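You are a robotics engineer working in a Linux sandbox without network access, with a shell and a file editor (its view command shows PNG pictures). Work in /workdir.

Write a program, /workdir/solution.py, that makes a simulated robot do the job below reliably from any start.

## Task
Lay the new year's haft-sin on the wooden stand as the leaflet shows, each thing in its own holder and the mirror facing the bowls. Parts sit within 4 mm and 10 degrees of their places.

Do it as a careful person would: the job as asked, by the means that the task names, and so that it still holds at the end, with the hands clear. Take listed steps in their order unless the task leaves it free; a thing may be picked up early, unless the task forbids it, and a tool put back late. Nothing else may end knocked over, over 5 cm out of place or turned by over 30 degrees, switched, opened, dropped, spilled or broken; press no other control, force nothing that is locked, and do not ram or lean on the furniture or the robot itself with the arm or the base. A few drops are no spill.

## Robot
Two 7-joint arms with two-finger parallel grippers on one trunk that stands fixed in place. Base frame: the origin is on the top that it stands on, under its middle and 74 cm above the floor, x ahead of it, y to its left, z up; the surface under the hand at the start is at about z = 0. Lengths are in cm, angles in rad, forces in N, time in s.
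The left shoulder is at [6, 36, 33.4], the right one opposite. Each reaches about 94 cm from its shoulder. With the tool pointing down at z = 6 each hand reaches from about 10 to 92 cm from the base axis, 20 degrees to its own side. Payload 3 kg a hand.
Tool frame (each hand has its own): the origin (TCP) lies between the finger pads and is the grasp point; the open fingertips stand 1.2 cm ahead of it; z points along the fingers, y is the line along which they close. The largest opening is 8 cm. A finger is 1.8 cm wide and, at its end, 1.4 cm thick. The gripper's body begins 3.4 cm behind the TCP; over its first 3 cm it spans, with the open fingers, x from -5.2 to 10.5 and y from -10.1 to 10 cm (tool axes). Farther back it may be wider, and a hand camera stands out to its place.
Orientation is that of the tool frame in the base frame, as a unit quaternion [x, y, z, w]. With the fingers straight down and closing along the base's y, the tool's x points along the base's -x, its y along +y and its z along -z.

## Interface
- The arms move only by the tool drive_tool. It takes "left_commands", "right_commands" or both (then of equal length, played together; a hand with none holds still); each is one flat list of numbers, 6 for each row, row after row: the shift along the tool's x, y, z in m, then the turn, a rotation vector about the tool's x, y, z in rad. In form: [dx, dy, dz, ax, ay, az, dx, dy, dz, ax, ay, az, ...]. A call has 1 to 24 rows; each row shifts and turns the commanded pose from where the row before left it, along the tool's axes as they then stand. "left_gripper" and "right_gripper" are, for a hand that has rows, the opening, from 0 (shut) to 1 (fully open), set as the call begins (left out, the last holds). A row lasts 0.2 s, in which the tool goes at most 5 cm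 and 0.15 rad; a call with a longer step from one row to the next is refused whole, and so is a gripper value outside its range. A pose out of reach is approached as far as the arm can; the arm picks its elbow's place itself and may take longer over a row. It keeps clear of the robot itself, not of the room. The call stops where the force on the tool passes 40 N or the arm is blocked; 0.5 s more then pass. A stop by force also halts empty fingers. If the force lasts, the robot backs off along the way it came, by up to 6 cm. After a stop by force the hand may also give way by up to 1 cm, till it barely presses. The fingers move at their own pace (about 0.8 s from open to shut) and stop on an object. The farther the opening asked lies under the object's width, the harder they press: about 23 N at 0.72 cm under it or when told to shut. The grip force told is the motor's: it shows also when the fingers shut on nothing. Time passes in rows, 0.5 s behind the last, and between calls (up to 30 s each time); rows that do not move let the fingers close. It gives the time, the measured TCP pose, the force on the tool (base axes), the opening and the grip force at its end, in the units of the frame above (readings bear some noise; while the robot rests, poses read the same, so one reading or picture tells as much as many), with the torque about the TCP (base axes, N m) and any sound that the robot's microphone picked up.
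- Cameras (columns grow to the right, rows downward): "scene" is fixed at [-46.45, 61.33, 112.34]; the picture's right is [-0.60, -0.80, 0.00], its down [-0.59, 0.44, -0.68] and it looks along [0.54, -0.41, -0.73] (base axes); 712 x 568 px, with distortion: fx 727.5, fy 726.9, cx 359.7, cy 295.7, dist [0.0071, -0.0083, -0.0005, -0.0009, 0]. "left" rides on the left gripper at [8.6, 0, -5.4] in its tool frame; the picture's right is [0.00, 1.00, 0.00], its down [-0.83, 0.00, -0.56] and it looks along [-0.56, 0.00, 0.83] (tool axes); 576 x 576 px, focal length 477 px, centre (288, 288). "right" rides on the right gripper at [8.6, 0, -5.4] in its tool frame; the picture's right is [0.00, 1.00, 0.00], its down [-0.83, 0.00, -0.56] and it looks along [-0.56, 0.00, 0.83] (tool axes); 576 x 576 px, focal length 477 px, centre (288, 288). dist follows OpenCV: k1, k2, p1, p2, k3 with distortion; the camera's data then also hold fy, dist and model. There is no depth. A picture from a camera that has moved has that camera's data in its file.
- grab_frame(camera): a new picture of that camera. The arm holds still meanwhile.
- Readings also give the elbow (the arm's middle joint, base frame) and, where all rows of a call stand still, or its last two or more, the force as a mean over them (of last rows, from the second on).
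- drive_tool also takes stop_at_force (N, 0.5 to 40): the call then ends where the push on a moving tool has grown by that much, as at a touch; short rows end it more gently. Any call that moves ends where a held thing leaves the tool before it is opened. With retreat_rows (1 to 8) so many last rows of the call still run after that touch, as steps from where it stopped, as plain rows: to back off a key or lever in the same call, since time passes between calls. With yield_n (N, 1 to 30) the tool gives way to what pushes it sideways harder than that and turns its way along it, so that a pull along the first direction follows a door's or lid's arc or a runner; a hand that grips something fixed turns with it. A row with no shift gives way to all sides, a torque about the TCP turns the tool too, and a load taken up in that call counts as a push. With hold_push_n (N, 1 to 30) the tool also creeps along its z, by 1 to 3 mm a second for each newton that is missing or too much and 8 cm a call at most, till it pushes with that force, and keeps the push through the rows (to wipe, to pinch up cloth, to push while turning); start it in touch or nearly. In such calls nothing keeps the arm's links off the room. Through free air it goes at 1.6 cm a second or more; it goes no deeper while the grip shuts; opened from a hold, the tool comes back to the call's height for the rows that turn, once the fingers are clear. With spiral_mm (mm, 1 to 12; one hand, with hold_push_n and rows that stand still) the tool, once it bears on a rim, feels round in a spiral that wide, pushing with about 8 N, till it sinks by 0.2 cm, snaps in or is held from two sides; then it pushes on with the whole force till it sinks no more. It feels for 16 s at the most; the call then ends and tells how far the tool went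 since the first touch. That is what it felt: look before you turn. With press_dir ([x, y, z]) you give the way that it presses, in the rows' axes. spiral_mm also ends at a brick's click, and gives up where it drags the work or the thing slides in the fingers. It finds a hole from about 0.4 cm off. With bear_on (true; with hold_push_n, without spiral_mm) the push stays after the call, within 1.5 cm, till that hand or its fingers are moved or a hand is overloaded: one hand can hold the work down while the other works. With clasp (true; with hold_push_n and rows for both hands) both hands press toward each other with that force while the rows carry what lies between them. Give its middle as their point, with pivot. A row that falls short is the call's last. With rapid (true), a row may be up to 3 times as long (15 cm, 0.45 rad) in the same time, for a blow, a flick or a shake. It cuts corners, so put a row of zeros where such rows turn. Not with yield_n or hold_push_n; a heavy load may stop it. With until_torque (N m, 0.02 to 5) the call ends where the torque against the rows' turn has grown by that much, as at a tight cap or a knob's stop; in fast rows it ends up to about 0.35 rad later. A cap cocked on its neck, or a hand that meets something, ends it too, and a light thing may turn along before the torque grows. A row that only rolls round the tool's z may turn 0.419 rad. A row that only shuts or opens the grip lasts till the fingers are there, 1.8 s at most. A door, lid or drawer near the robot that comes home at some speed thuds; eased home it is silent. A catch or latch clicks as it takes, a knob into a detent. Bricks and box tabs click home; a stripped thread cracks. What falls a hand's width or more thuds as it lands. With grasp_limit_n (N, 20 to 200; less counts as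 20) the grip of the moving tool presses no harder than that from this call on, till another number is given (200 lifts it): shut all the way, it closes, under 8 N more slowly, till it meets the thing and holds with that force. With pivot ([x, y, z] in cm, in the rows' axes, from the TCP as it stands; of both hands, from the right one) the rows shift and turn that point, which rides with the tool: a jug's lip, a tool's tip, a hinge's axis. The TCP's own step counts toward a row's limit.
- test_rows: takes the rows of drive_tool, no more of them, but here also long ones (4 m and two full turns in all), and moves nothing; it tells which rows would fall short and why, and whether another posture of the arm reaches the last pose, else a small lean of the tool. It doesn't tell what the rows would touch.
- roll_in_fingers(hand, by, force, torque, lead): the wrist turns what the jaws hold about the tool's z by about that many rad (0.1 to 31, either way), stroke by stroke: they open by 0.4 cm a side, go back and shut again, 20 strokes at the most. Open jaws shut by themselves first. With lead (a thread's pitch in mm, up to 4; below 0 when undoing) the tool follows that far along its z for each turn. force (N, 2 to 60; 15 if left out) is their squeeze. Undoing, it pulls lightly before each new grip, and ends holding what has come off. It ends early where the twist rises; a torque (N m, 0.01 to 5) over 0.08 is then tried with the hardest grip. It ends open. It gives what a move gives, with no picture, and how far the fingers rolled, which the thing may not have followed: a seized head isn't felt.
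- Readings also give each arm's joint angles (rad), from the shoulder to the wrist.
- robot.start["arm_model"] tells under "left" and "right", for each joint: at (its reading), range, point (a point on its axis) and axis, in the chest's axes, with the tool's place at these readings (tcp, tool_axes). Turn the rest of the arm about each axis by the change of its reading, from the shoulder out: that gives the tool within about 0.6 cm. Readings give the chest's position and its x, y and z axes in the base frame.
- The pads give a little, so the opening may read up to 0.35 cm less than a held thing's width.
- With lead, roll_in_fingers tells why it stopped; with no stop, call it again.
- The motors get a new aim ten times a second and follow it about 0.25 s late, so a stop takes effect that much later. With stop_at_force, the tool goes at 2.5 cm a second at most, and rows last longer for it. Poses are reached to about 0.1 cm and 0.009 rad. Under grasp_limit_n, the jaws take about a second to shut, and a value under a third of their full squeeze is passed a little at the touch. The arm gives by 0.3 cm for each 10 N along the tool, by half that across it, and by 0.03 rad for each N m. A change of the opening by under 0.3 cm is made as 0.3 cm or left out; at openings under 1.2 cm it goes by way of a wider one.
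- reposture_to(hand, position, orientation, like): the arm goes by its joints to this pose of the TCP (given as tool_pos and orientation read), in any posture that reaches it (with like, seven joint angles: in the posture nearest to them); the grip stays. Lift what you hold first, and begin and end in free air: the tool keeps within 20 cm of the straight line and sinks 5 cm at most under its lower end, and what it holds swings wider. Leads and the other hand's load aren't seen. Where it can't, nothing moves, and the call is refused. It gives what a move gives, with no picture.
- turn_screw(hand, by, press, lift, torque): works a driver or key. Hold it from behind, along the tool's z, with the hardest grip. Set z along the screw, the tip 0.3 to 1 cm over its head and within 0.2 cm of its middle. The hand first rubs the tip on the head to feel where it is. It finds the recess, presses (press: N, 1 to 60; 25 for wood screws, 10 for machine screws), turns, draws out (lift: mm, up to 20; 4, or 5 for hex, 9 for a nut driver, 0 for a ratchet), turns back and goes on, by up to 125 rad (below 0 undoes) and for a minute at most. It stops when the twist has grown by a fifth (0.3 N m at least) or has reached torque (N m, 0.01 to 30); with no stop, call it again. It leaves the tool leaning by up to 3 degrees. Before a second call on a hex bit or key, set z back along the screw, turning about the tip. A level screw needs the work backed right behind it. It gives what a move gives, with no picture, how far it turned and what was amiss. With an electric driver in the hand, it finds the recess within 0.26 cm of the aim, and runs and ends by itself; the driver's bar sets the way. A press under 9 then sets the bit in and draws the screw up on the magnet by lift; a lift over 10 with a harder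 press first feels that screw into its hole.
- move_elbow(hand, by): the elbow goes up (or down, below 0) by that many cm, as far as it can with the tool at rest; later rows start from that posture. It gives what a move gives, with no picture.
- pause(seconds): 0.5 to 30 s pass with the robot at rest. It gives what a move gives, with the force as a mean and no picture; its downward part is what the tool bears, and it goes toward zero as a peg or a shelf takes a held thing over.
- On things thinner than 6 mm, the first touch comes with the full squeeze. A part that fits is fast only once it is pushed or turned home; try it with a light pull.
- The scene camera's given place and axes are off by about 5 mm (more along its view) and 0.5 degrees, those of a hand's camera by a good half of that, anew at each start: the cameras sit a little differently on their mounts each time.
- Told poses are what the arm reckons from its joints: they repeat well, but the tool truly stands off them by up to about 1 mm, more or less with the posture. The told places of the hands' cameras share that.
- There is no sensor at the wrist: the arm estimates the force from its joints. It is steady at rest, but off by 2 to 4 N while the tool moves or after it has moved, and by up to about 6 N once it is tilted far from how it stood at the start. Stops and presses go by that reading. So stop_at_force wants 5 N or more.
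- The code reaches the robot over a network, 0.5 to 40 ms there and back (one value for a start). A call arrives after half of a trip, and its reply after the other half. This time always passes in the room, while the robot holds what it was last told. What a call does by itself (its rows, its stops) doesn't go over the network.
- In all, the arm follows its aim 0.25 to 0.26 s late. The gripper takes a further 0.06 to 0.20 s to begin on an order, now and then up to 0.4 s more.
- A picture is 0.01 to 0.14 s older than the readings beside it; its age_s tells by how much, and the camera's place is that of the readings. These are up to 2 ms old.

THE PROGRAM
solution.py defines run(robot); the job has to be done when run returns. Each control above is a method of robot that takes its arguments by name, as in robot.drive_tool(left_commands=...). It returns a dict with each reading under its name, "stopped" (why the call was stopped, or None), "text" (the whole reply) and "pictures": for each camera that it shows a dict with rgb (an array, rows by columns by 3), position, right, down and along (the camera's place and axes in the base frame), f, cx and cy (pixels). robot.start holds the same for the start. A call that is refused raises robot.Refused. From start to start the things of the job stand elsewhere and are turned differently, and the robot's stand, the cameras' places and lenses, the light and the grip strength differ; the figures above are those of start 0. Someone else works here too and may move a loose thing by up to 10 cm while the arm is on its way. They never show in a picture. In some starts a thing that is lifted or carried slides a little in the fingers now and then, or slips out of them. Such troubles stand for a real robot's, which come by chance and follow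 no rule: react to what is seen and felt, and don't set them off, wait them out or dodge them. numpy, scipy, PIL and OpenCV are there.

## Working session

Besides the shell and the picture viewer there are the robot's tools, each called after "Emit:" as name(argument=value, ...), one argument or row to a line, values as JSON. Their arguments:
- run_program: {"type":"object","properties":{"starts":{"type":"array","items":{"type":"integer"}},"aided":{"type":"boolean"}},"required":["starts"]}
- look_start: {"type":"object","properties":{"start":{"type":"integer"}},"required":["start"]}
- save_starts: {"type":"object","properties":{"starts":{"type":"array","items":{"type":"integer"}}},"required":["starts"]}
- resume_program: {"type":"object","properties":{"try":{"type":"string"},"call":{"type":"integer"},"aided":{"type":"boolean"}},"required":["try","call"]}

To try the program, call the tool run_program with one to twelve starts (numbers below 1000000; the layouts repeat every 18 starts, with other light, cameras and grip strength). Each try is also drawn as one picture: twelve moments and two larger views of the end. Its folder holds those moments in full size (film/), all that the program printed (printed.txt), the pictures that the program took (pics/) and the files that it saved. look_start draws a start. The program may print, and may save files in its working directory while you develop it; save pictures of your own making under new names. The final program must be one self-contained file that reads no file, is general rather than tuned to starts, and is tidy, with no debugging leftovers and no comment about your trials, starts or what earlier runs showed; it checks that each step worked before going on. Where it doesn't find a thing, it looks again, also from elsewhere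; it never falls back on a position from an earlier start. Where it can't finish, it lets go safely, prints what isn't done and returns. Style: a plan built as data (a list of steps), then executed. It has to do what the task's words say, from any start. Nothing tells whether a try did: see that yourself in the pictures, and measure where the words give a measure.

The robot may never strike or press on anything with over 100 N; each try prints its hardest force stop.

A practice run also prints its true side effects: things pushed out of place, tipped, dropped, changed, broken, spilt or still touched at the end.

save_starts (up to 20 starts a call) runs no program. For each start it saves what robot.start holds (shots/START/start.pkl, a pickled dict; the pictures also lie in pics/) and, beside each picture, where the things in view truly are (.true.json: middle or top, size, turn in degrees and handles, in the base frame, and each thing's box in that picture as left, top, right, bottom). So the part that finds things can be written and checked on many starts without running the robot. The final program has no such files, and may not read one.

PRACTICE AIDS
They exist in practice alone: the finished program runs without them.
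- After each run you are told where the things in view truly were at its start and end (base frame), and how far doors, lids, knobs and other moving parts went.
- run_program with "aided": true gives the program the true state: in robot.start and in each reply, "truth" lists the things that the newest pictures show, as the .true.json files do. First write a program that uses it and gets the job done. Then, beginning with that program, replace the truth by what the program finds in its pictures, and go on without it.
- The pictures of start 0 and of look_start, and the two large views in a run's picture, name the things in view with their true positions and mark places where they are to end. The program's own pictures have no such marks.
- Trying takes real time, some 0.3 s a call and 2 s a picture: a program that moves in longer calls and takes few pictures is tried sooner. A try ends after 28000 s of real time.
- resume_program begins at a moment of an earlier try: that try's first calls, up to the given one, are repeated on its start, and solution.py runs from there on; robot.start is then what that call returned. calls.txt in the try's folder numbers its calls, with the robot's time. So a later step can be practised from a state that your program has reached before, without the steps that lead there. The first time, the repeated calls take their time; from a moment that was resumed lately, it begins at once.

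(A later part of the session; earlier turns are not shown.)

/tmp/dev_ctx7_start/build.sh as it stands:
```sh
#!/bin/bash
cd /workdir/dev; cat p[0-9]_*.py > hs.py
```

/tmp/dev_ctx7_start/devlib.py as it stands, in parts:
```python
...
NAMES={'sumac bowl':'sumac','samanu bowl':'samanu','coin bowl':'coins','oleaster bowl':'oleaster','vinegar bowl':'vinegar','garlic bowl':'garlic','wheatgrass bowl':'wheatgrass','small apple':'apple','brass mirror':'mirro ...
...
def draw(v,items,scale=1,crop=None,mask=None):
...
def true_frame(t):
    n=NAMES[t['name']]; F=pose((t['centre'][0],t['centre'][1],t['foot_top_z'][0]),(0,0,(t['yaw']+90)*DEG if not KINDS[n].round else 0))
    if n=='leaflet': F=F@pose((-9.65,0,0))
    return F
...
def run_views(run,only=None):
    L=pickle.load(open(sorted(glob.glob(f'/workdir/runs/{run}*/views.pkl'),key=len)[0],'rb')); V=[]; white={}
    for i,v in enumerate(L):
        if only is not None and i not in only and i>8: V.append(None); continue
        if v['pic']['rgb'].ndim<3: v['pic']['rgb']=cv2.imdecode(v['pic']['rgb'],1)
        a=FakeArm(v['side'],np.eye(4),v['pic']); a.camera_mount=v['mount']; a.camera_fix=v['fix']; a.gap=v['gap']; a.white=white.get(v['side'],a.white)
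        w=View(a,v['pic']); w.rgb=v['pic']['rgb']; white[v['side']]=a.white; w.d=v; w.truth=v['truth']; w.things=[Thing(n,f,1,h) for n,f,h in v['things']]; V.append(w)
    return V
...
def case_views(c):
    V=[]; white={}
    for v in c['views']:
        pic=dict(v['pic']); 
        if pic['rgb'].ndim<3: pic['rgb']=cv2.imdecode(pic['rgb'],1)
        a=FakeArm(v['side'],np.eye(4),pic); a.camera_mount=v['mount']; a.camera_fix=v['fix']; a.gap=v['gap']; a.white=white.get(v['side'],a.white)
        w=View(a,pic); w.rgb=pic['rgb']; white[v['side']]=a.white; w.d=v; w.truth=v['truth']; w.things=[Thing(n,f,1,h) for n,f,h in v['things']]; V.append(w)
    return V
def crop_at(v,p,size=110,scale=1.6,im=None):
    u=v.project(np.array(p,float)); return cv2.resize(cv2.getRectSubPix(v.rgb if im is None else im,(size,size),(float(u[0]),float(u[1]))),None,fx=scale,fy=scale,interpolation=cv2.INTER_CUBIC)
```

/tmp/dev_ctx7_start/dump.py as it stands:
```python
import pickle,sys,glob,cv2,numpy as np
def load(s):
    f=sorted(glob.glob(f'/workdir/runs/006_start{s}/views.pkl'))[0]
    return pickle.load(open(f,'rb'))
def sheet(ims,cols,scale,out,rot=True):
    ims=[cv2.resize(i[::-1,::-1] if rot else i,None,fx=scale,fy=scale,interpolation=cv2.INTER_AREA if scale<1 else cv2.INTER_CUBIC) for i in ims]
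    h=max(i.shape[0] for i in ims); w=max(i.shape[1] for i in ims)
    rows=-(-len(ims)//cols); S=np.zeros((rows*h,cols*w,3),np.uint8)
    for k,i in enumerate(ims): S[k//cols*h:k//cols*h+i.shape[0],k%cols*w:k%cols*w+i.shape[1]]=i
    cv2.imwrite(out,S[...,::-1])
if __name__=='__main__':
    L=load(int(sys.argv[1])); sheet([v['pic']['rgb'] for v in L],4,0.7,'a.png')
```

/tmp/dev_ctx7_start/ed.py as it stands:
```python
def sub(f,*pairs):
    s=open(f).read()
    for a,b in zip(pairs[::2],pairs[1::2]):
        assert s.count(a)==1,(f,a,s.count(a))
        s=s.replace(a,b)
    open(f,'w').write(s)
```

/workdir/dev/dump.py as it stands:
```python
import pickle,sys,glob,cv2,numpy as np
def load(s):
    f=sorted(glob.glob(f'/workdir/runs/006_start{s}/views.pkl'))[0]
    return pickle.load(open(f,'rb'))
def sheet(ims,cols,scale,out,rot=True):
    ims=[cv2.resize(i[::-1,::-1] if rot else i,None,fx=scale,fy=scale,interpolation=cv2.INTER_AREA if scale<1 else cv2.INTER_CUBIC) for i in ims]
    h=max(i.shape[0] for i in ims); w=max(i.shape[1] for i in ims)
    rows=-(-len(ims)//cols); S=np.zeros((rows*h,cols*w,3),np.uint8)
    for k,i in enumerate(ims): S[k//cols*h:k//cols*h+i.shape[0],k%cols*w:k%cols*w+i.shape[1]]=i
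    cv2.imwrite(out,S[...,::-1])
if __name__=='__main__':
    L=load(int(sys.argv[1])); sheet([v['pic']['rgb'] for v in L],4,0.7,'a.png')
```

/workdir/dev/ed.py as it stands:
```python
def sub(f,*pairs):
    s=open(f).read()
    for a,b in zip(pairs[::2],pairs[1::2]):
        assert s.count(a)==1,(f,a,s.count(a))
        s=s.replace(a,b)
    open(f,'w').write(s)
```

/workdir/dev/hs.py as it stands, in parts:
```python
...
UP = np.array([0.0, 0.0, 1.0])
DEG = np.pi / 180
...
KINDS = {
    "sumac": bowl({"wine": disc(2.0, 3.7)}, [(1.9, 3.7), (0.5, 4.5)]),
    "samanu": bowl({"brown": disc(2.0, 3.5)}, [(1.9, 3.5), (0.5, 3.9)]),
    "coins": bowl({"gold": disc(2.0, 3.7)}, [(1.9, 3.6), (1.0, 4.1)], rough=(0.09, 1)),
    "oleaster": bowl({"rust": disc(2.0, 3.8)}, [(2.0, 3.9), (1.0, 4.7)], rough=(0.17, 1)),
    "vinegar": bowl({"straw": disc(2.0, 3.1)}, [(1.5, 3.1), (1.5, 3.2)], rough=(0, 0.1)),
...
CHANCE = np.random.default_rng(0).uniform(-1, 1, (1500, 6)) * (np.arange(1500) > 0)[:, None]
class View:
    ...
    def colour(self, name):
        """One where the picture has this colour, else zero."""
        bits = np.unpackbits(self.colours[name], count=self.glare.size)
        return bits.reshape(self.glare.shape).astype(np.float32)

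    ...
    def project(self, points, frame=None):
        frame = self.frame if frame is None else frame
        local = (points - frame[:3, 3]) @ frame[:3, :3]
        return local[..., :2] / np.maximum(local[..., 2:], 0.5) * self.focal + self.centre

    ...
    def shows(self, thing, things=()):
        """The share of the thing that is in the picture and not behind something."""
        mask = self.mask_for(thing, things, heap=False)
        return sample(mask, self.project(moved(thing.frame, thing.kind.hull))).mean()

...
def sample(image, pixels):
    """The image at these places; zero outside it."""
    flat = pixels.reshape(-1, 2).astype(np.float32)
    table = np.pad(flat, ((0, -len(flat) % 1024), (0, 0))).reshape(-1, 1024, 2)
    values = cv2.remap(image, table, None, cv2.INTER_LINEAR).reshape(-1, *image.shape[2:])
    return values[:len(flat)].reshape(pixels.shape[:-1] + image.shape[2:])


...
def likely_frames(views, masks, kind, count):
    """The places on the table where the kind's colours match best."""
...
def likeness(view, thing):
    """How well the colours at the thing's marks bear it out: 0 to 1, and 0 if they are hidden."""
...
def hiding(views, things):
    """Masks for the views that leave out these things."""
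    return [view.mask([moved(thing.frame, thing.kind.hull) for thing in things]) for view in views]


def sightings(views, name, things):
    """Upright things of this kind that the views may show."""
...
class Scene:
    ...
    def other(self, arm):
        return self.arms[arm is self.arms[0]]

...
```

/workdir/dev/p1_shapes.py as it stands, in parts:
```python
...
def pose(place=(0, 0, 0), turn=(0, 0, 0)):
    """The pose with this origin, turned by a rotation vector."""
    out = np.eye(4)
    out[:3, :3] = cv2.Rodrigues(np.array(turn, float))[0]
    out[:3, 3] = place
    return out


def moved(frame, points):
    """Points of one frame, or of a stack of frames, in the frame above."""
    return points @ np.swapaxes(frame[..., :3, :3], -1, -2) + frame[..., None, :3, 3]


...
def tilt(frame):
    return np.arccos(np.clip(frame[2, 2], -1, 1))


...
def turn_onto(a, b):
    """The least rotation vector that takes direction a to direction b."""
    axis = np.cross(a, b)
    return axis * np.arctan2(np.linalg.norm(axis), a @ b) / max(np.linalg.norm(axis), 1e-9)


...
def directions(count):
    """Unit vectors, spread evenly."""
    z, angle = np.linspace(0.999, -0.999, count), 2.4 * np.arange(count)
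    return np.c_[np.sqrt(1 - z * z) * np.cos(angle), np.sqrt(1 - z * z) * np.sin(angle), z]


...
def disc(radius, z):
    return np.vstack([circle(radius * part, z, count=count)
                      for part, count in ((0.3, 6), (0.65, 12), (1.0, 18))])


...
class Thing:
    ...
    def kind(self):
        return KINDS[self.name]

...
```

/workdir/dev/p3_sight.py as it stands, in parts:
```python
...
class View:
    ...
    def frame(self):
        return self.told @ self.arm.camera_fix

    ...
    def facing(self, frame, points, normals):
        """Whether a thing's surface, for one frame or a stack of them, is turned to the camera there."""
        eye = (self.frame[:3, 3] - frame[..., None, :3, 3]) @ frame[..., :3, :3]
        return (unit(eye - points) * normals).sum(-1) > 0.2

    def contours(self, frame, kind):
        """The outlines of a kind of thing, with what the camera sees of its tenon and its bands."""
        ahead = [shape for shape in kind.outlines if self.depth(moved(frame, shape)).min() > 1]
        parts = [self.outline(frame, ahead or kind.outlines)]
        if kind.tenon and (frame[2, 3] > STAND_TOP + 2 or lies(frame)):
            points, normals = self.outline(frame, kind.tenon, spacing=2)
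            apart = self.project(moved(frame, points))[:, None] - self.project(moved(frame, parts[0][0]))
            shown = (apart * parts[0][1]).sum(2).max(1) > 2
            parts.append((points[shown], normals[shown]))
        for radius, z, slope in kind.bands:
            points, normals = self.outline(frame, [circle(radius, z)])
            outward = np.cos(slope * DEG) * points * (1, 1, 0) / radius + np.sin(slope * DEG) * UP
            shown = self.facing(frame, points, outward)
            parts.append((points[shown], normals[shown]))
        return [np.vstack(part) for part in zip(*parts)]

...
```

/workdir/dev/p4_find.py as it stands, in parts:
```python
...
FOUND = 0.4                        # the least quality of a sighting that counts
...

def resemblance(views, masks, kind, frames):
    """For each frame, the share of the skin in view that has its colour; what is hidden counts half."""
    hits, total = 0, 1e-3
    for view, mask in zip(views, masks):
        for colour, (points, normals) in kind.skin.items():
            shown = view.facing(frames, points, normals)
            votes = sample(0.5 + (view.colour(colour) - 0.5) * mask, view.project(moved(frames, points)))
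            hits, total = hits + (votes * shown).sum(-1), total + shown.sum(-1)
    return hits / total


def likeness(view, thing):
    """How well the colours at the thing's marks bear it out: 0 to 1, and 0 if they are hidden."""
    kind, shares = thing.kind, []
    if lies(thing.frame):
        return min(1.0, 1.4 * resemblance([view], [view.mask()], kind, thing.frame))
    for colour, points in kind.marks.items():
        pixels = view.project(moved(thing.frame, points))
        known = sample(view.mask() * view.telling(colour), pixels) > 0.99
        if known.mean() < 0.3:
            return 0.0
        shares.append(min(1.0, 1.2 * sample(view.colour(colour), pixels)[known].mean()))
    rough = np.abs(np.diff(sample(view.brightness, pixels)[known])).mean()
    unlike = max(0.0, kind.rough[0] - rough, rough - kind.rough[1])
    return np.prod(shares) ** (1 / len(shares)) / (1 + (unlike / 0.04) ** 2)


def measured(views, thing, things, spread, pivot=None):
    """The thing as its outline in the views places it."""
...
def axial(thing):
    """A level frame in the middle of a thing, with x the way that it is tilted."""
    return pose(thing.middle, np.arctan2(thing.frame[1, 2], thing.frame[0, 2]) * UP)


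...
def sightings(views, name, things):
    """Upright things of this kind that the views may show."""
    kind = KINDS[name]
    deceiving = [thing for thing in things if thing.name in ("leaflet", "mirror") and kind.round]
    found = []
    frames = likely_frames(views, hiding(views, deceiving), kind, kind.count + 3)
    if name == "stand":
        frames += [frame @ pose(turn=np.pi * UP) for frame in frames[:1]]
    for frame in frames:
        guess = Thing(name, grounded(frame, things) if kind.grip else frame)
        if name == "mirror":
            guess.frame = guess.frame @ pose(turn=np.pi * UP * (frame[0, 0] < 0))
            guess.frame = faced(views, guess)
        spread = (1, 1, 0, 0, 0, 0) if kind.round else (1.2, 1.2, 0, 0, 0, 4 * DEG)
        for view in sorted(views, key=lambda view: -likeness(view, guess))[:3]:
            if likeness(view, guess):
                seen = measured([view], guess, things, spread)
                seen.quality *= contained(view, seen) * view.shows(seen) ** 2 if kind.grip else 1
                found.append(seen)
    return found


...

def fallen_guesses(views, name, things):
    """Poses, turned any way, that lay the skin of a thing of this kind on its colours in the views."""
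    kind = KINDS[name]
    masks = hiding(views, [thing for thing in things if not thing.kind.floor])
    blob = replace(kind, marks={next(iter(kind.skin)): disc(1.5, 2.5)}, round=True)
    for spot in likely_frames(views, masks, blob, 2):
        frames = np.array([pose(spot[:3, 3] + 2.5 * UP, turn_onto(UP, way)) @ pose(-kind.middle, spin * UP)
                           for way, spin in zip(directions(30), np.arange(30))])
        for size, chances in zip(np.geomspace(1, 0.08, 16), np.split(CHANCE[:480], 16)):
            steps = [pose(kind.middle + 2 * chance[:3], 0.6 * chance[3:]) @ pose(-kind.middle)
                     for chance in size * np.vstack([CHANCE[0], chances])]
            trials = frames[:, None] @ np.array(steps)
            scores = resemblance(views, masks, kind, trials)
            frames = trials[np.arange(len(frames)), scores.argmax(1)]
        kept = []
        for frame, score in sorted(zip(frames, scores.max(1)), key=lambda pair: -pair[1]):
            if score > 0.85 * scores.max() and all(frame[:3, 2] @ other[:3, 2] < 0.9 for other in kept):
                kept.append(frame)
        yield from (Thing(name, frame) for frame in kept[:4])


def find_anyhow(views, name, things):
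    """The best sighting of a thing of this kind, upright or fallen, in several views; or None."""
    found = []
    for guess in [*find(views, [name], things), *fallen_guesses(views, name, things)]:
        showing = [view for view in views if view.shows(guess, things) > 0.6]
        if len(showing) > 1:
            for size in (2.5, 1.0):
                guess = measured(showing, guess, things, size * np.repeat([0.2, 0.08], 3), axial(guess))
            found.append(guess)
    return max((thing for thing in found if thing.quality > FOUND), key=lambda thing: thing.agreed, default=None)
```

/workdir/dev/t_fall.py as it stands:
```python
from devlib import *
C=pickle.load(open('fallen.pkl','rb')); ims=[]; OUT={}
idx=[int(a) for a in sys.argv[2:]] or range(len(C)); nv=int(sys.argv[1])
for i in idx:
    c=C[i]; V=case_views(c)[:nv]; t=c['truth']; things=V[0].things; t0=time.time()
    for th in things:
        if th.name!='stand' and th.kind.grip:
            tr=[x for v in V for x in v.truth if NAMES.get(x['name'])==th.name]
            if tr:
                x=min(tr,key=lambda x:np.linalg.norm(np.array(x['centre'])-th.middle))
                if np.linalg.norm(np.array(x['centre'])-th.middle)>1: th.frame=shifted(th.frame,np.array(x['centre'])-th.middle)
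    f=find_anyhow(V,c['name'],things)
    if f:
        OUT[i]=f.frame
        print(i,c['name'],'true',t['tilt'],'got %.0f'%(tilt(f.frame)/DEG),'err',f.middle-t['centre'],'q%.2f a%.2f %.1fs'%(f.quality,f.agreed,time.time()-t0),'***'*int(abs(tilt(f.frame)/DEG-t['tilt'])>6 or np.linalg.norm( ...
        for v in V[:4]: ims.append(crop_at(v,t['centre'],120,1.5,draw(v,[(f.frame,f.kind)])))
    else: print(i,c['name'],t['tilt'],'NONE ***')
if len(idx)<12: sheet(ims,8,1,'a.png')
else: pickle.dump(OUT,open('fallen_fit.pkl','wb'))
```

```bash
cd /workdir/dev; export OMP_NUM_THREADS=1 OPENBLAS_NUM_THREADS=1; cat > /tmp/a.py <<'E'
import sys; sys.path.insert(0,'/workdir/dev')
from devlib import *
C=pickle.load(open('fallen.pkl','rb')); ims=[]
for i in (34,35,7,0,16,31):
    c=C[i]; V=case_views(c); t=c['truth']; things=V[0].things; k=KINDS[c['name']]
    if i>33: print(i,t['centre'],[(s.place,round(s.quality,2)) for s in sightings(V[:3],c['name'],things)],[(o.name,o.place) for o in things if o.name in('mirror',)])
    for v in (V+V)[:4]: ims.append(crop_at(v,t['centre'],240,.75))
sheet(ims,8,1,'a.png')
E
python3 /tmp/a.py
```

```text
34 [16.0, -23.4, 2.9] [(array([-7.62, 11.73,  0.  ]), np.float64(0.06)), (array([ 20.85, -52.77,   0.  ]), np.float64(0.21)), (array([ 22.48, -53.34,   0.  ]), np.float64(0.0)), (array([-1.89, 11.47,  0.  ]), np.float64(0.12)), (array([-6.21,  3.62,  0.  ]), np.float64(0.2))] [('mirror', array([62.6, 11.5, -7.9]))]
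35 [29.1, 16.9, 2.0] [(array([29.05, 16.97,  0.  ]), np.float64(0.94)), (array([29.23, 16.98,  0.  ]), np.float64(0.99)), (array([29.21, 16.98,  0.  ]), np.float64(1.0)), (array([38.53, -5.69,  1.8 ]), np.float64(0.0)), (array([39.3 ,  7.42,  1.8 ]), np.float64(0.07)), (array([40.18,  8.28,  1.8 ]), np.float64(0.05)), (array([41.5 ,  8.49,  1.8 ]), np.float64(0.03)), (array([38.56, -1.24,  1.8 ]), np.float64(0.06))] [('mirror', array([62.6, 11.5, -7.9]))]
```

View /workdir/dev/a.png

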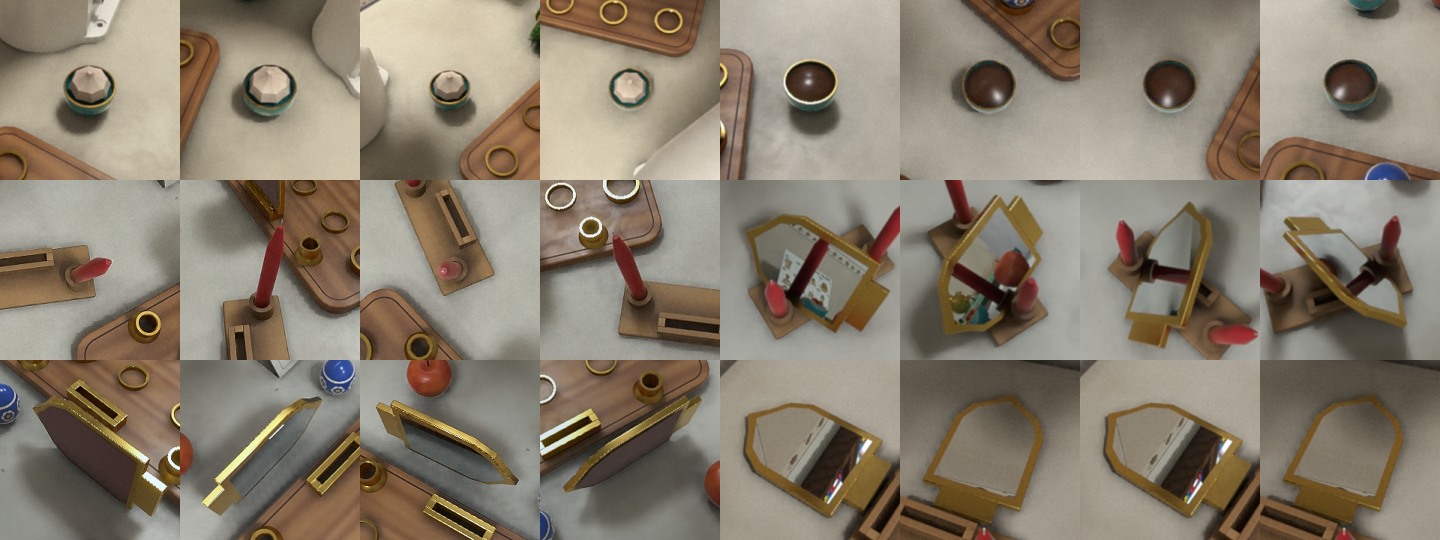

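```bash
cd /workdir/dev; export OMP_NUM_THREADS=1 OPENBLAS_NUM_THREADS=1; cat > t_colstat.py <<'E'
from devlib import *
def hsv(v,px):
    tint=np.log(cv2.GaussianBlur(v.rgb.astype('f4'),(0,0),.8)+8)-v.arm.white
    r,g,b=sample(tint.astype('f4'),px).T
    return (np.degrees(np.arctan2(g-b,r-g))+90)%360-90,np.hypot(r-g,g-b),(r+g+b)/3
names=sys.argv[1].split(',')
for run in sys.argv[2:]:
  for d in sorted(glob.glob(f'/workdir/runs/{run}*/views.pkl')):
    V=[v for v in run_views(d.split('/')[3],only=range(16)) if v]
    for name in names:
        k=KINDS[name]; col,pts=next(iter(k.marks.items())); o=[]; L=[]
        for v in V:
            for t in v.truth:
                if NAMES.get(t['name'])==name and t['tilt']<3:
                    th=Thing(name,true_frame(t))
                    if v.shows(th,[Thing(NAMES[x['name']],true_frame(x)) for x in v.truth if x is not t and x['name'] in NAMES])>.95: o.append(hsv(v,v.project(moved(th.frame,pts)))); L.append(likeness(v,th))
        if o:
            h,s,b=np.hstack(o)
            with np.printoptions(precision=2): print(d.split('/')[3],name,len(o),np.percentile(h,[15,50,85]).round(),*[np.percentile(x,[15,50,85]) for x in(s,b)],'like',np.sort(L)[::-1][:4])
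E
python3 t_colstat.py garlic 013 021 022 023
```

```text
013_start0 garlic 4 [-39. -10.  20.] [0.04 0.05 0.07] [-0.12  0.    0.1 ] like [1.   1.   0.96 0.55]
013_start1 garlic 3 [24. 31. 39.] [0.09 0.11 0.12] [-0.55 -0.46 -0.35] like [0.86 0.67 0.59]
013_start3 garlic 3 [-48. -13.  20.] [0.04 0.05 0.08] [-0.16  0.02  0.21] like [1.   0.81 0.57]
013_start5 garlic 3 [-52.  -8.  33.] [0.04 0.05 0.08] [-0.54 -0.18  0.06] like [0.82 0.72 0.7 ]
013_start6 garlic 1 [  1.  50. 223.] [0.02 0.06 0.1 ] [-0.05  0.13  0.22] like [0.32]
021_start3 garlic 3 [-60. -18.  18.] [0.04 0.05 0.08] [-0.15  0.02  0.22] like [1.   0.86 0.54]
021_start4 garlic 4 [-79. -37.   6.] [0.04 0.05 0.07] [-0.1   0.09  0.23] like [1.   0.95 0.94 0.94]
022_start0 garlic 4 [-38. -12.  20.] [0.04 0.05 0.07] [-0.12  0.    0.1 ] like [1.   1.   0.95 0.52]
022_start1 garlic 3 [22. 29. 37.] [0.08 0.1  0.12] [-0.56 -0.42 -0.33] like [0.9  0.87 0.61]
022_start2 garlic 1 [-49. -28. -11.] [0.03 0.05 0.06] [0.02 0.11 0.21] like [0.91]
022_start5 garlic 3 [-52.  -6.  31.] [0.04 0.05 0.08] [-0.57 -0.17  0.07] like [0.79 0.76 0.71]
022_start6 garlic 1 [ -1.  28. 199.] [0.02 0.05 0.09] [-0.1   0.09  0.21] like [0.29]
022_start7 garlic 3 [-67. -27.   4.] [0.04 0.05 0.07] [-0.14  0.09  0.23] like [1.  1.  0.7]
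022_start8 garlic 1 [-42. -28.   1.] [0.04 0.05 0.06] [-0.11  0.01  0.09] like [0.77]
023_start10 garlic 2 [-36. -27.  -6.] [0.04 0.05 0.06] [-0.09  0.02  0.11] like [1.   0.86]
023_start12 garlic 3 [-63. -23.  16.] [0.03 0.05 0.06] [-0.18  0.07  0.21] like [0.76 0.68 0.62]
023_start14 garlic 7 [-46. -25.   1.] [0.03 0.05 0.06] [-0.05  0.09  0.19] like [1.   1.   0.82 0.73]
023_start16 garlic 1 [-58. -37.  -7.] [0.03 0.05 0.06] [-0.16 -0.1  -0.01] like [0.87]
023_start17 garlic 8 [-50. -23.   3.] [0.03 0.05 0.06] [-0.08  0.09  0.23] like [0.92 0.77 0.76 0.74]
023_start8 garlic 1 [-42. -28.  -5.] [0.04 0.05 0.06] [-0.12  0.01  0.1 ] like [0.78]
```

```bash
cd /workdir/dev; export OMP_NUM_THREADS=1 OPENBLAS_NUM_THREADS=1; cat > /tmp/a.py <<'E'
import sys; sys.path.insert(0,'/workdir/dev')
from devlib import *
C=pickle.load(open('fallen.pkl','rb')); ims=[]
def hsv(v,px):
    tint=np.log(cv2.GaussianBlur(v.rgb.astype('f4'),(0,0),.8)+8)-v.arm.white
    r,g,b=sample(tint.astype('f4'),px).T
    return (np.degrees(np.arctan2(g-b,r-g))+90)%360-90,np.hypot(r-g,g-b),(r+g+b)/3
c=C[34]; V=case_views(c); t=c['truth']; th=Thing('garlic',true_frame(t))
for v in V:
    print(v.arm.white,*[np.percentile(x,[15,50,85]) for x in hsv(v,v.project(moved(th.frame,th.kind.marks['ivory'])))],likeness(v,th),[sample(v.colour(k),v.project(moved(th.frame,p))).mean() for k,p in th.kind.marks.items()])
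print(likely_frames(V[:3],hiding(V[:3],[]),th.kind,6))
E
python3 /tmp/a.py | head -40
```

```text
[5.16 5.07 4.92] [-59.28 -32.22  11.23] [0.03 0.04 0.05] [-0.17  0.02  0.18] 0.9247307591763442 [np.float32(0.94802517), np.float32(0.7126058)]
[5.24 5.19 5.06] [-15.53   0.09  16.08] [0.03 0.05 0.06] [-0.1   0.05  0.15] 0.9270775005428548 [np.float32(1.0), np.float32(0.71622723)]
[5.07 4.99 4.84] [-51.94 -26.34   3.32] [0.04 0.05 0.07] [-0.12  0.1   0.24] 0.8763940129043812 [np.float32(1.0), np.float32(0.64005536)]
[5.31 5.26 5.14] [-5.11  4.97 15.58] [0.04 0.05 0.06] [-0.09  0.02  0.1 ] 1.0 [np.float32(1.0), np.float32(0.9383545)]
[array([[ 1. ,  0. ,  0. , -7.5],
       [ 0. ,  1. ,  0. , 13. ],
       [ 0. ,  0. ,  1. ,  0. ],
       [ 0. ,  0. ,  0. ,  1. ]]), array([[  1. ,   0. ,   0. ,  22. ],
       [  0. ,   1. ,   0. , -53.5],
       [  0. ,   0. ,   1. ,   0. ],
       [  0. ,   0. ,   0. ,   1. ]]), array([[ 1. ,  0. ,  0. , -3.5],
       [ 0. ,  1. ,  0. , 13. ],
       [ 0. ,  0. ,  1. ,  0. ],
       [ 0. ,  0. ,  0. ,  1. ]]), array([[ 1. ,  0. ,  0. , -7. ],
       [ 0. ,  1. ,  0. ,  1.5],
       [ 0. ,  0. ,  1. ,  0. ],
       [ 0. ,  0. ,  0. ,  1. ]]), array([[ 1. ,  0. ,  0. , 21.5],
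       [ 0. ,  1. ,  0. , -1.5],
       [ 0. ,  0. ,  1. ,  0. ],
       [ 0. ,  0. ,  0. ,  1. ]]), array([[  1. ,   0. ,   0. ,  16. ],
       [  0. ,   1. ,   0. , -23.5],
       [  0. ,   0. ,   1. ,   0. ],
       [  0. ,   0. ,   0. ,   1. ]])]
```

```bash
cd /workdir/dev; export OMP_NUM_THREADS=1 OPENBLAS_NUM_THREADS=1; cat > /tmp/e.py <<'E'
from ed import sub
s=open('p4_find.py').read()
a=s.index('def resemblance('); b=s.index('def likeness(')
s=s[:a]+'''def resemblance(views, masks, kind, frames):
    """For each frame, how well the skin lies on its colours and those end with it; 0.5 if it is hidden."""
    hits, total = 0, 1e-3
    for view, mask in zip(views, masks):
        for colour, (points, normals) in kind.skin.items():
            patches = cv2.morphologyEx(view.colour(colour), cv2.MORPH_CLOSE, np.ones((5, 5)))
            facing = view.facing(frames, points, normals)
            for places, counted, sign in (points, facing > 0.2, 1), (points + 0.5 * normals, abs(facing) < 0.2, -1):
                votes = sample((patches - 0.5) * mask, view.project(moved(frames, places)))
                hits, total = hits + sign * (votes * counted).sum(-1), total + counted.sum(-1)
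    return 0.5 + hits / total


'''+s[b:]
open('p4_find.py','w').write(s)
sub('p3_sight.py','''"""Whether a thing's surface, for one frame or a stack of them, is turned to the camera there."""''','''"""How squarely a thing's surface, for one frame or a stack of them, faces the camera there."""''',
'normals).sum(-1) > 0.2','normals).sum(-1)','self.facing(frame, points, outward)','self.facing(frame, points, outward) > 0.2')
sub('p4_find.py','kind.count + 3)','kind.count + 3 * len(kind.marks))',
'''    for spot in likely_frames(views, masks, blob, 2):
        frames = np.array([pose(spot[:3, 3] + 2.5 * UP, turn_onto(UP, way)) @ pose(-kind.middle, spin * UP)
''','''    middles = [spot[:3, 3] + 2.5 * UP for spot in likely_frames(views, masks, blob, 2)]
    middles += [spot[:3, 3] + kind.middle + UP for spot in likely_frames(views, masks, kind, 2)]
    for i, middle in enumerate(middles):
        if any(np.linalg.norm(middle - other) < 2.5 for other in middles[:i]):
            continue
        frames = np.array([pose(middle, turn_onto(UP, way)) @ pose(-kind.middle, spin * UP)
''',
'score > 0.85 * scores.max() and all(frame[:3, 2] @ other[:3, 2] < 0.9 for','score > max(0.6, 0.85 * scores.max()) and all(frame[:3, 2] @ other[:3, 2] < 0.96 for',
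'kept[:4]','kept[:8]',
'''    return max((thing for thing in found if thing.quality > FOUND), key=lambda thing: thing.agreed, default=None)''',
'''    masks = hiding(views, [thing for thing in things if not thing.kind.floor])
    return max((thing for thing in found if thing.quality > FOUND), default=None,
               key=lambda thing: thing.agreed + 2 * resemblance(views, masks, thing.kind, thing.frame))''')
E
python3 - < /tmp/e.py && ./build.sh; python3 t_fall.py 3
```

```text
0 mirror true 87 got 146 err [-13.47 -14.16  -6.32] q0.43 a0.30 4.9s ***
1 apple true 0 got 89 err [0.02 0.03 0.16] q0.82 a0.58 3.2s ***
2 garlic true 135 got 136 err [-0.01  0.14  0.  ] q1.00 a0.71 5.1s 
3 yellow egg true 99 got 99 err [0.08 0.09 0.02] q0.95 a0.67 5.9s 
4 blue egg true 99 got 68 err [-0.18 -0.09  0.12] q0.74 a0.52 4.8s ***
5 sumac true 157 got 158 err [ 0.01  0.13 -0.13] q0.85 a0.59 4.3s 
6 oleaster true 0 got 0 err [0.01 0.07 0.09] q1.00 a0.71 4.0s 
7 candle true 19 got 19 err [ 0.   -0.04 -0.13] q1.00 a0.90 3.5s 
8 candle true 90 got 90 err [0.09 0.03 0.1 ] q1.00 a0.96 4.7s 
9 apple true 68 got 78 err [0.05 0.14 0.12] q0.91 a0.63 4.7s ***
10 yellow egg true 0 got 7 err [-0.13  0.19 -0.1 ] q0.95 a0.66 4.3s ***
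11 blue egg true 120 got 139 err [-0.    0.16 -0.1 ] q0.81 a0.57 5.0s ***
12 samanu true 60 got 63 err [ 0.11  0.05 -0.02] q1.00 a0.77 5.1s 
13 sumac true 60 got 58 err [-0.    0.12  0.05] q0.96 a0.67 4.4s 
14 vinegar true 180 got 165 err [-0.21  0.16 -0.46] q0.80 a0.56 5.3s ***
15 oleaster true 152 got 154 err [ 0.09 -0.07 -0.01] q0.98 a0.69 4.8s 
16 mirror true 90 got 14 err [-5.92  0.55  5.14] q0.61 a0.43 5.0s ***
17 candle true 90 got 90 err [-0.07  0.03  0.1 ] q1.00 a0.90 4.1s 
18 wheatgrass true 90 got 90 err [0.01 0.07 0.02] q1.00 a0.82 4.1s 
19 apple true 180 got 113 err [-0.21  0.15 -0.22] q1.00 a0.81 4.2s ***
20 blue egg true 20 got 20 err [-0.02  0.06  0.11] q1.00 a0.84 4.6s 
21 sumac true 180 got 121 err [ 0.08  0.27 -1.17] q0.70 a0.49 4.2s ***
22 vinegar true 180 got 178 err [ 0.12 -0.12  0.03] q0.90 a0.63 5.5s 
23 oleaster true 0 got 3 err [0.21 0.   0.09] q1.00 a0.80 4.3s 
24 apple true 85 got 90 err [-0.05  0.12 -0.04] q1.00 a0.76 3.1s 
25 garlic true 0 got 1 err [-0.04 -0.06  0.07] q1.00 a0.82 4.6s 
26 yellow egg true 99 got 53 err [ 0.02 -0.15 -0.16] q0.61 a0.43 4.5s ***
27 blue egg true 0 got 0 err [-0.01 -0.05  0.16] q1.00 a0.88 4.0s 
28 vinegar true 0 got 3 err [-0.09 -0.02  0.14] q1.00 a0.87 4.8s 
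29 oleaster true 60 got 60 err [-0.05  0.1   0.09] q1.00 a0.77 4.7s 
30 coins true 0 got 3 err [ 0.09 -0.04  0.04] q0.97 a0.68 4.5s 
31 mirror 90 NONE ***
32 wheatgrass true 93 got 92 err [ 0.13 -0.06 -0.08] q1.00 a0.72 4.8s 
33 apple true 0 got 92 err [ 0.07 -0.02  0.19] q0.89 a0.62 2.9s ***
34 garlic true 0 got 1 err [0.03 0.02 0.02] q0.85 a0.63 4.0s 
35 samanu true 0 got 3 err [0.02 0.05 0.03] q0.99 a0.69 5.2s 
36 oleaster true 60 got 60 err [0.15 0.1  0.04] q0.87 a0.61 4.3s 
```

```bash
cd /workdir/dev; export OMP_NUM_THREADS=1 OPENBLAS_NUM_THREADS=1; cat > /tmp/a.py <<'E'
import sys; sys.path.insert(0,'/workdir/dev')
from devlib import *
C=pickle.load(open('fallen.pkl','rb')); FIT=pickle.load(open('fallen_fit.pkl','rb')); ims=[]
for i in (4,11,26,21,14):
    c=C[i]; V=case_views(c)[:3]; t=c['truth']; k=KINDS[c['name']]
    for v in V: ims.append(crop_at(v,t['centre'],100,2,draw(v,[(FIT[i],k)])))
    for v in V: ims.append(crop_at(v,t['centre'],100,2,(cv2.morphologyEx(v.colour(next(iter(k.skin))),cv2.MORPH_CLOSE,np.ones((5,5)))[...,None]*(100,0,100)+v.rgb*.6).astype('u1')))
sheet(ims,6,1,'a.png')
E
python3 /tmp/a.py
```

```text
(no output)
```

View /workdir/dev/a.png

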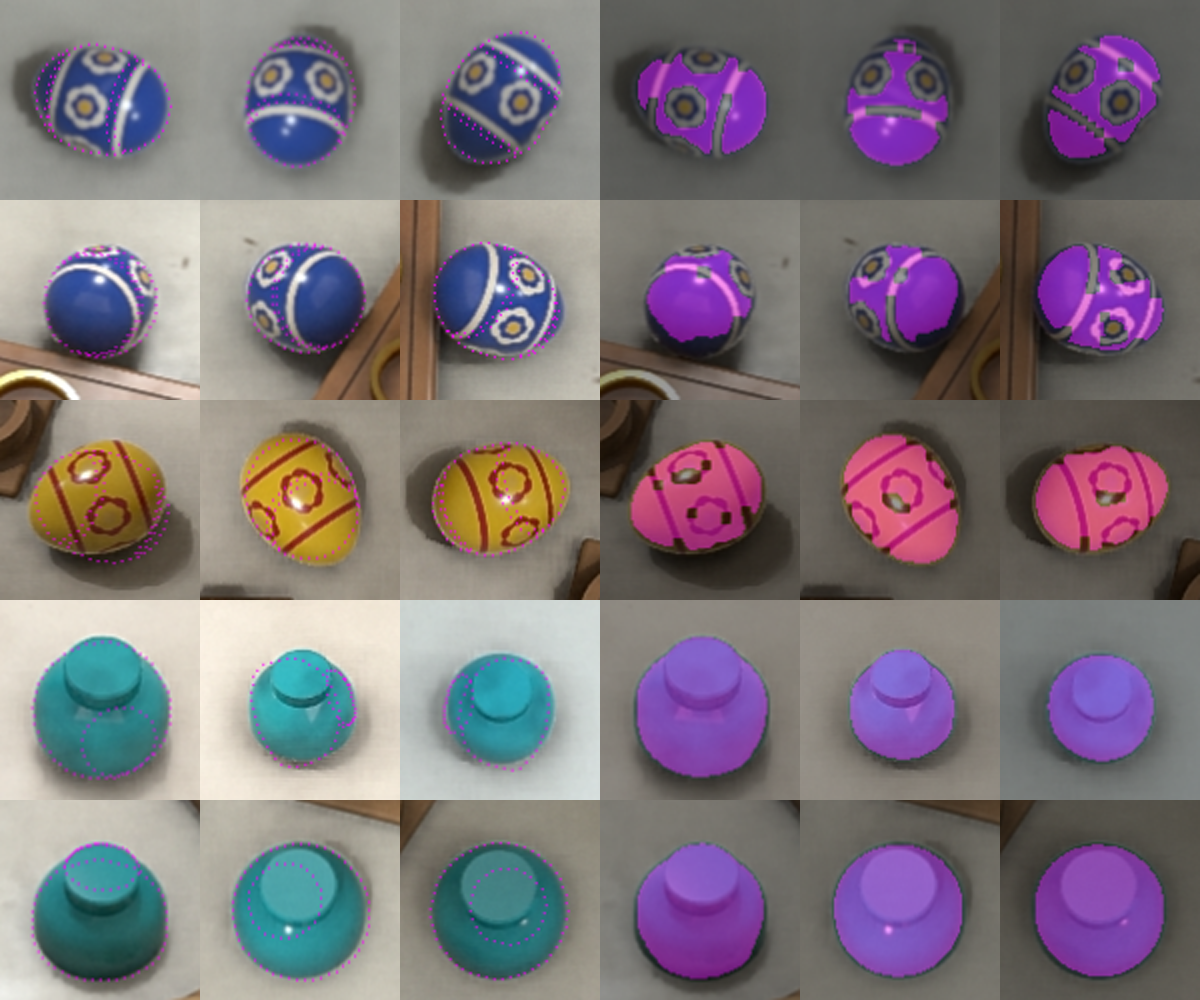

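```bash
cd /workdir/dev; export OMP_NUM_THREADS=1 OPENBLAS_NUM_THREADS=1; cat > /tmp/e.py <<'E'
from ed import sub
s=open('p4_find.py').read()
a=s.index('def fallen_guesses(')
s=s[:a]+'''def glimpses(views, name, things):
    """Poses, turned every way, that lay the skin of a thing of this kind on its colours in the views."""
    kind, found = KINDS[name], []
    masks = hiding(views, [thing for thing in things if not thing.kind.floor])
    blob = replace(kind, marks={next(iter(kind.skin)): disc(1.5, 2.5)}, round=True)
    middles = [spot[:3, 3] + 2.5 * UP for spot in likely_frames(views, masks, blob, 2)]
    middles += [spot[:3, 3] + kind.middle + UP for spot in likely_frames(views, masks, kind, 2)]
    for i, middle in enumerate(middles):
        if any(np.linalg.norm(middle - other) < 2.5 for other in middles[:i]):
            continue
        frames = np.array([pose(middle, turn_onto(UP, way)) @ pose(-kind.middle) for way in directions(60)])
        for size, chances in zip(np.geomspace(2, 0.2, 12), np.split(CHANCE[:240], 12)):
            steps = [pose(kind.middle + chance[:3], (0.02 if kind.stout else 0.3) * chance[3:]) @ pose(-kind.middle)
                     for chance in size * np.vstack([CHANCE[0], chances])]
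            trials = frames[:, None] @ np.array(steps)
            scores = resemblance(views, masks, kind, trials)
            frames = trials[np.arange(len(frames)), scores.argmax(1)]
        found += [Thing(name, frame, score) for frame, score in zip(frames, scores.max(1))]
    found.sort(key=lambda thing: -thing.quality)
    return [thing for thing in found if thing.quality > max(0.58, found[0].quality - 0.15)]


def find_anyhow(views, name, things):
    """The best sighting of a thing of this kind, upright or fallen, in several views; or None."""
    def refined(guess, size):
        return measured(views, guess, things, size * np.repeat([0.2, 0.08], 3), axial(guess))

    def worth(seen):
        sunk = max(0.0, -0.2 - moved(seen.frame, seen.kind.hull)[:, 2].min())
        return seen.agreed + resemblance(views, masks, seen.kind, seen.frame) - 0.3 * sunk

    masks = hiding(views, [thing for thing in things if not thing.kind.floor])
    rough = sorted((refined(guess, 2.5) for guess in glimpses(views, name, things)), key=worth)
    found = [refined(refined(guess, 2.0), 1.0) for guess in rough[-6:]]
    return max((seen for seen in found if seen.quality > FOUND), key=worth, default=None)


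'''
open('p4_find.py','w').write(s)
E
python3 - < /tmp/e.py && ./build.sh; (python3 t_fall.py 3 $(seq 0 18) > o1.txt &  python3 t_fall.py 3 $(seq 19 36) > o2.txt; wait); cat o1.txt o2.txt
```

```text
0 mirror 87 NONE ***
1 apple true 0 got 87 err [0.03 0.03 0.16] q0.86 a0.60 5.4s ***
2 garlic true 135 got 136 err [-0.01  0.14  0.  ] q1.00 a0.71 6.9s 
3 yellow egg true 99 got 99 err [0.08 0.09 0.02] q0.97 a0.68 6.6s 
4 blue egg true 99 got 93 err [ 0.11  0.04 -0.06] q0.74 a0.55 8.4s 
5 sumac true 157 got 158 err [ 0.01  0.13 -0.12] q0.88 a0.62 5.4s 
6 oleaster true 0 got 1 err [0.01 0.07 0.09] q1.00 a0.71 4.3s 
7 candle true 19 got 19 err [ 0.01 -0.03 -0.14] q1.00 a0.91 5.1s 
8 candle true 90 got 90 err [0.09 0.03 0.09] q1.00 a0.97 6.9s 
9 apple true 68 got 78 err [0.06 0.14 0.13] q0.90 a0.63 7.6s ***
10 yellow egg true 0 got 3 err [-0.01  0.11  0.2 ] q0.91 a0.64 6.0s 
11 blue egg true 120 got 54 err [0.22 0.07 0.19] q0.88 a0.62 6.3s ***
12 samanu true 60 got 61 err [0.08 0.05 0.06] q1.00 a0.74 6.5s 
13 sumac true 60 got 59 err [0.   0.11 0.05] q0.91 a0.64 5.2s 
14 vinegar true 180 got 176 err [-0.06  0.08 -0.04] q0.87 a0.61 7.2s 
15 oleaster true 152 got 153 err [ 0.09 -0.07 -0.  ] q0.98 a0.69 6.3s 
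16 mirror 90 NONE ***
17 candle true 90 got 90 err [-0.07  0.02  0.11] q1.00 a0.92 8.8s 
18 wheatgrass true 90 got 90 err [0.02 0.08 0.02] q1.00 a0.82 4.6s 
19 apple true 180 got 178 err [-0.14  0.12 -0.14] q1.00 a0.79 8.0s 
20 blue egg true 20 got 20 err [-0.02  0.07  0.11] q1.00 a0.84 6.7s 
21 sumac true 180 got 178 err [ 0.03  0.13 -0.01] q0.89 a0.62 5.3s 
22 vinegar true 180 got 178 err [ 0.12 -0.12  0.03] q0.89 a0.62 6.9s 
23 oleaster true 0 got 3 err [ 0.2  -0.    0.08] q1.00 a0.81 4.5s 
24 apple true 85 got 97 err [-0.06  0.12 -0.05] q1.00 a0.78 5.2s ***
25 garlic true 0 got 1 err [-0.04 -0.06  0.07] q1.00 a0.83 5.3s 
26 yellow egg true 99 got 98 err [-0.08 -0.05  0.02] q1.00 a0.74 7.2s 
27 blue egg true 0 got 0 err [-0.   -0.04  0.17] q1.00 a0.89 7.2s 
28 vinegar true 0 got 2 err [-0.08 -0.01  0.16] q1.00 a0.88 5.3s 
29 oleaster true 60 got 60 err [-0.05  0.1   0.08] q1.00 a0.77 4.9s 
30 coins true 0 got 3 err [ 0.09 -0.04  0.02] q0.94 a0.66 8.0s 
31 mirror true 90 got 19 err [-11.64  -1.8    9.41] q0.42 a0.30 10.3s ***
32 wheatgrass true 93 got 92 err [ 0.14 -0.06 -0.06] q1.00 a0.71 4.3s 
33 apple true 0 got 117 err [0.17 0.08 0.2 ] q0.98 a0.69 5.3s ***
34 garlic true 0 got 141 err [  6.38 -17.09  -0.94] q0.66 a0.66 8.6s ***
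35 samanu true 0 got 1 err [0.06 0.1  0.12] q0.95 a0.67 5.1s 
36 oleaster true 60 got 59 err [0.15 0.1  0.04] q0.86 a0.60 5.0s 
```

```bash
cd /workdir/dev; export OMP_NUM_THREADS=1 OPENBLAS_NUM_THREADS=1; cat > /tmp/a.py <<'E'
import sys; sys.path.insert(0,'/workdir/dev')
from devlib import *
C=pickle.load(open('fallen.pkl','rb')); ims=[]
for i in (11,4,3,26):
    c=C[i]; V=case_views(c)[:3]; t=c['truth']; k=KINDS[c['name']]; things=V[0].things
    f=find_anyhow(V,c['name'],things); M=hiding(V,[o for o in things if not o.kind.floor])
    g=replace(f,frame=f.frame@pose(k.middle,(np.pi,0,0))@pose(-k.middle))
    for size in (2,1): g=measured(V,g,things,size*np.repeat([.2,.08],3),axial(g))
    for x in (f,g):
        print(i,t['tilt'],round(tilt(x.frame)/DEG),x.agreed,resemblance(V,M,k,x.frame),moved(x.frame,k.hull)[:,2].min())
        for v in V: ims.append(crop_at(v,t['centre'],80,3,None)); im=draw(v,[(x.frame,k)],3); u=(v.project(np.array(t['centre']))+.5)*3; ims[-1]=cv2.getRectSubPix(im,(240,240),(float(int(u[0])),float(int(u[1]))))
sheet(ims,6,1,'a.png')
E
python3 /tmp/a.py
```

```text
11 120 54 0.6179775280898876 0.7115128045098951 -0.24342382597820056
11 120 120 0.6133828996282528 0.7146846132330051 -0.06172418784515932
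4 99 93 0.5460992907801419 0.6644846418611032 -0.2904454140900399
4 99 77 0.4804270462633452 0.6887075780368443 -0.3471408092781507
3 99 99 0.6807017543859649 0.8295655329139918 -0.18324050920584067
3 99 77 0.6284722222222222 0.7777419061153314 -0.22311095009338922
26 99 98 0.7394366197183099 0.8034815731873054 -0.1891200769078618
26 99 79 0.6526315789473685 0.7841484299520054 -0.3130731888957663
```

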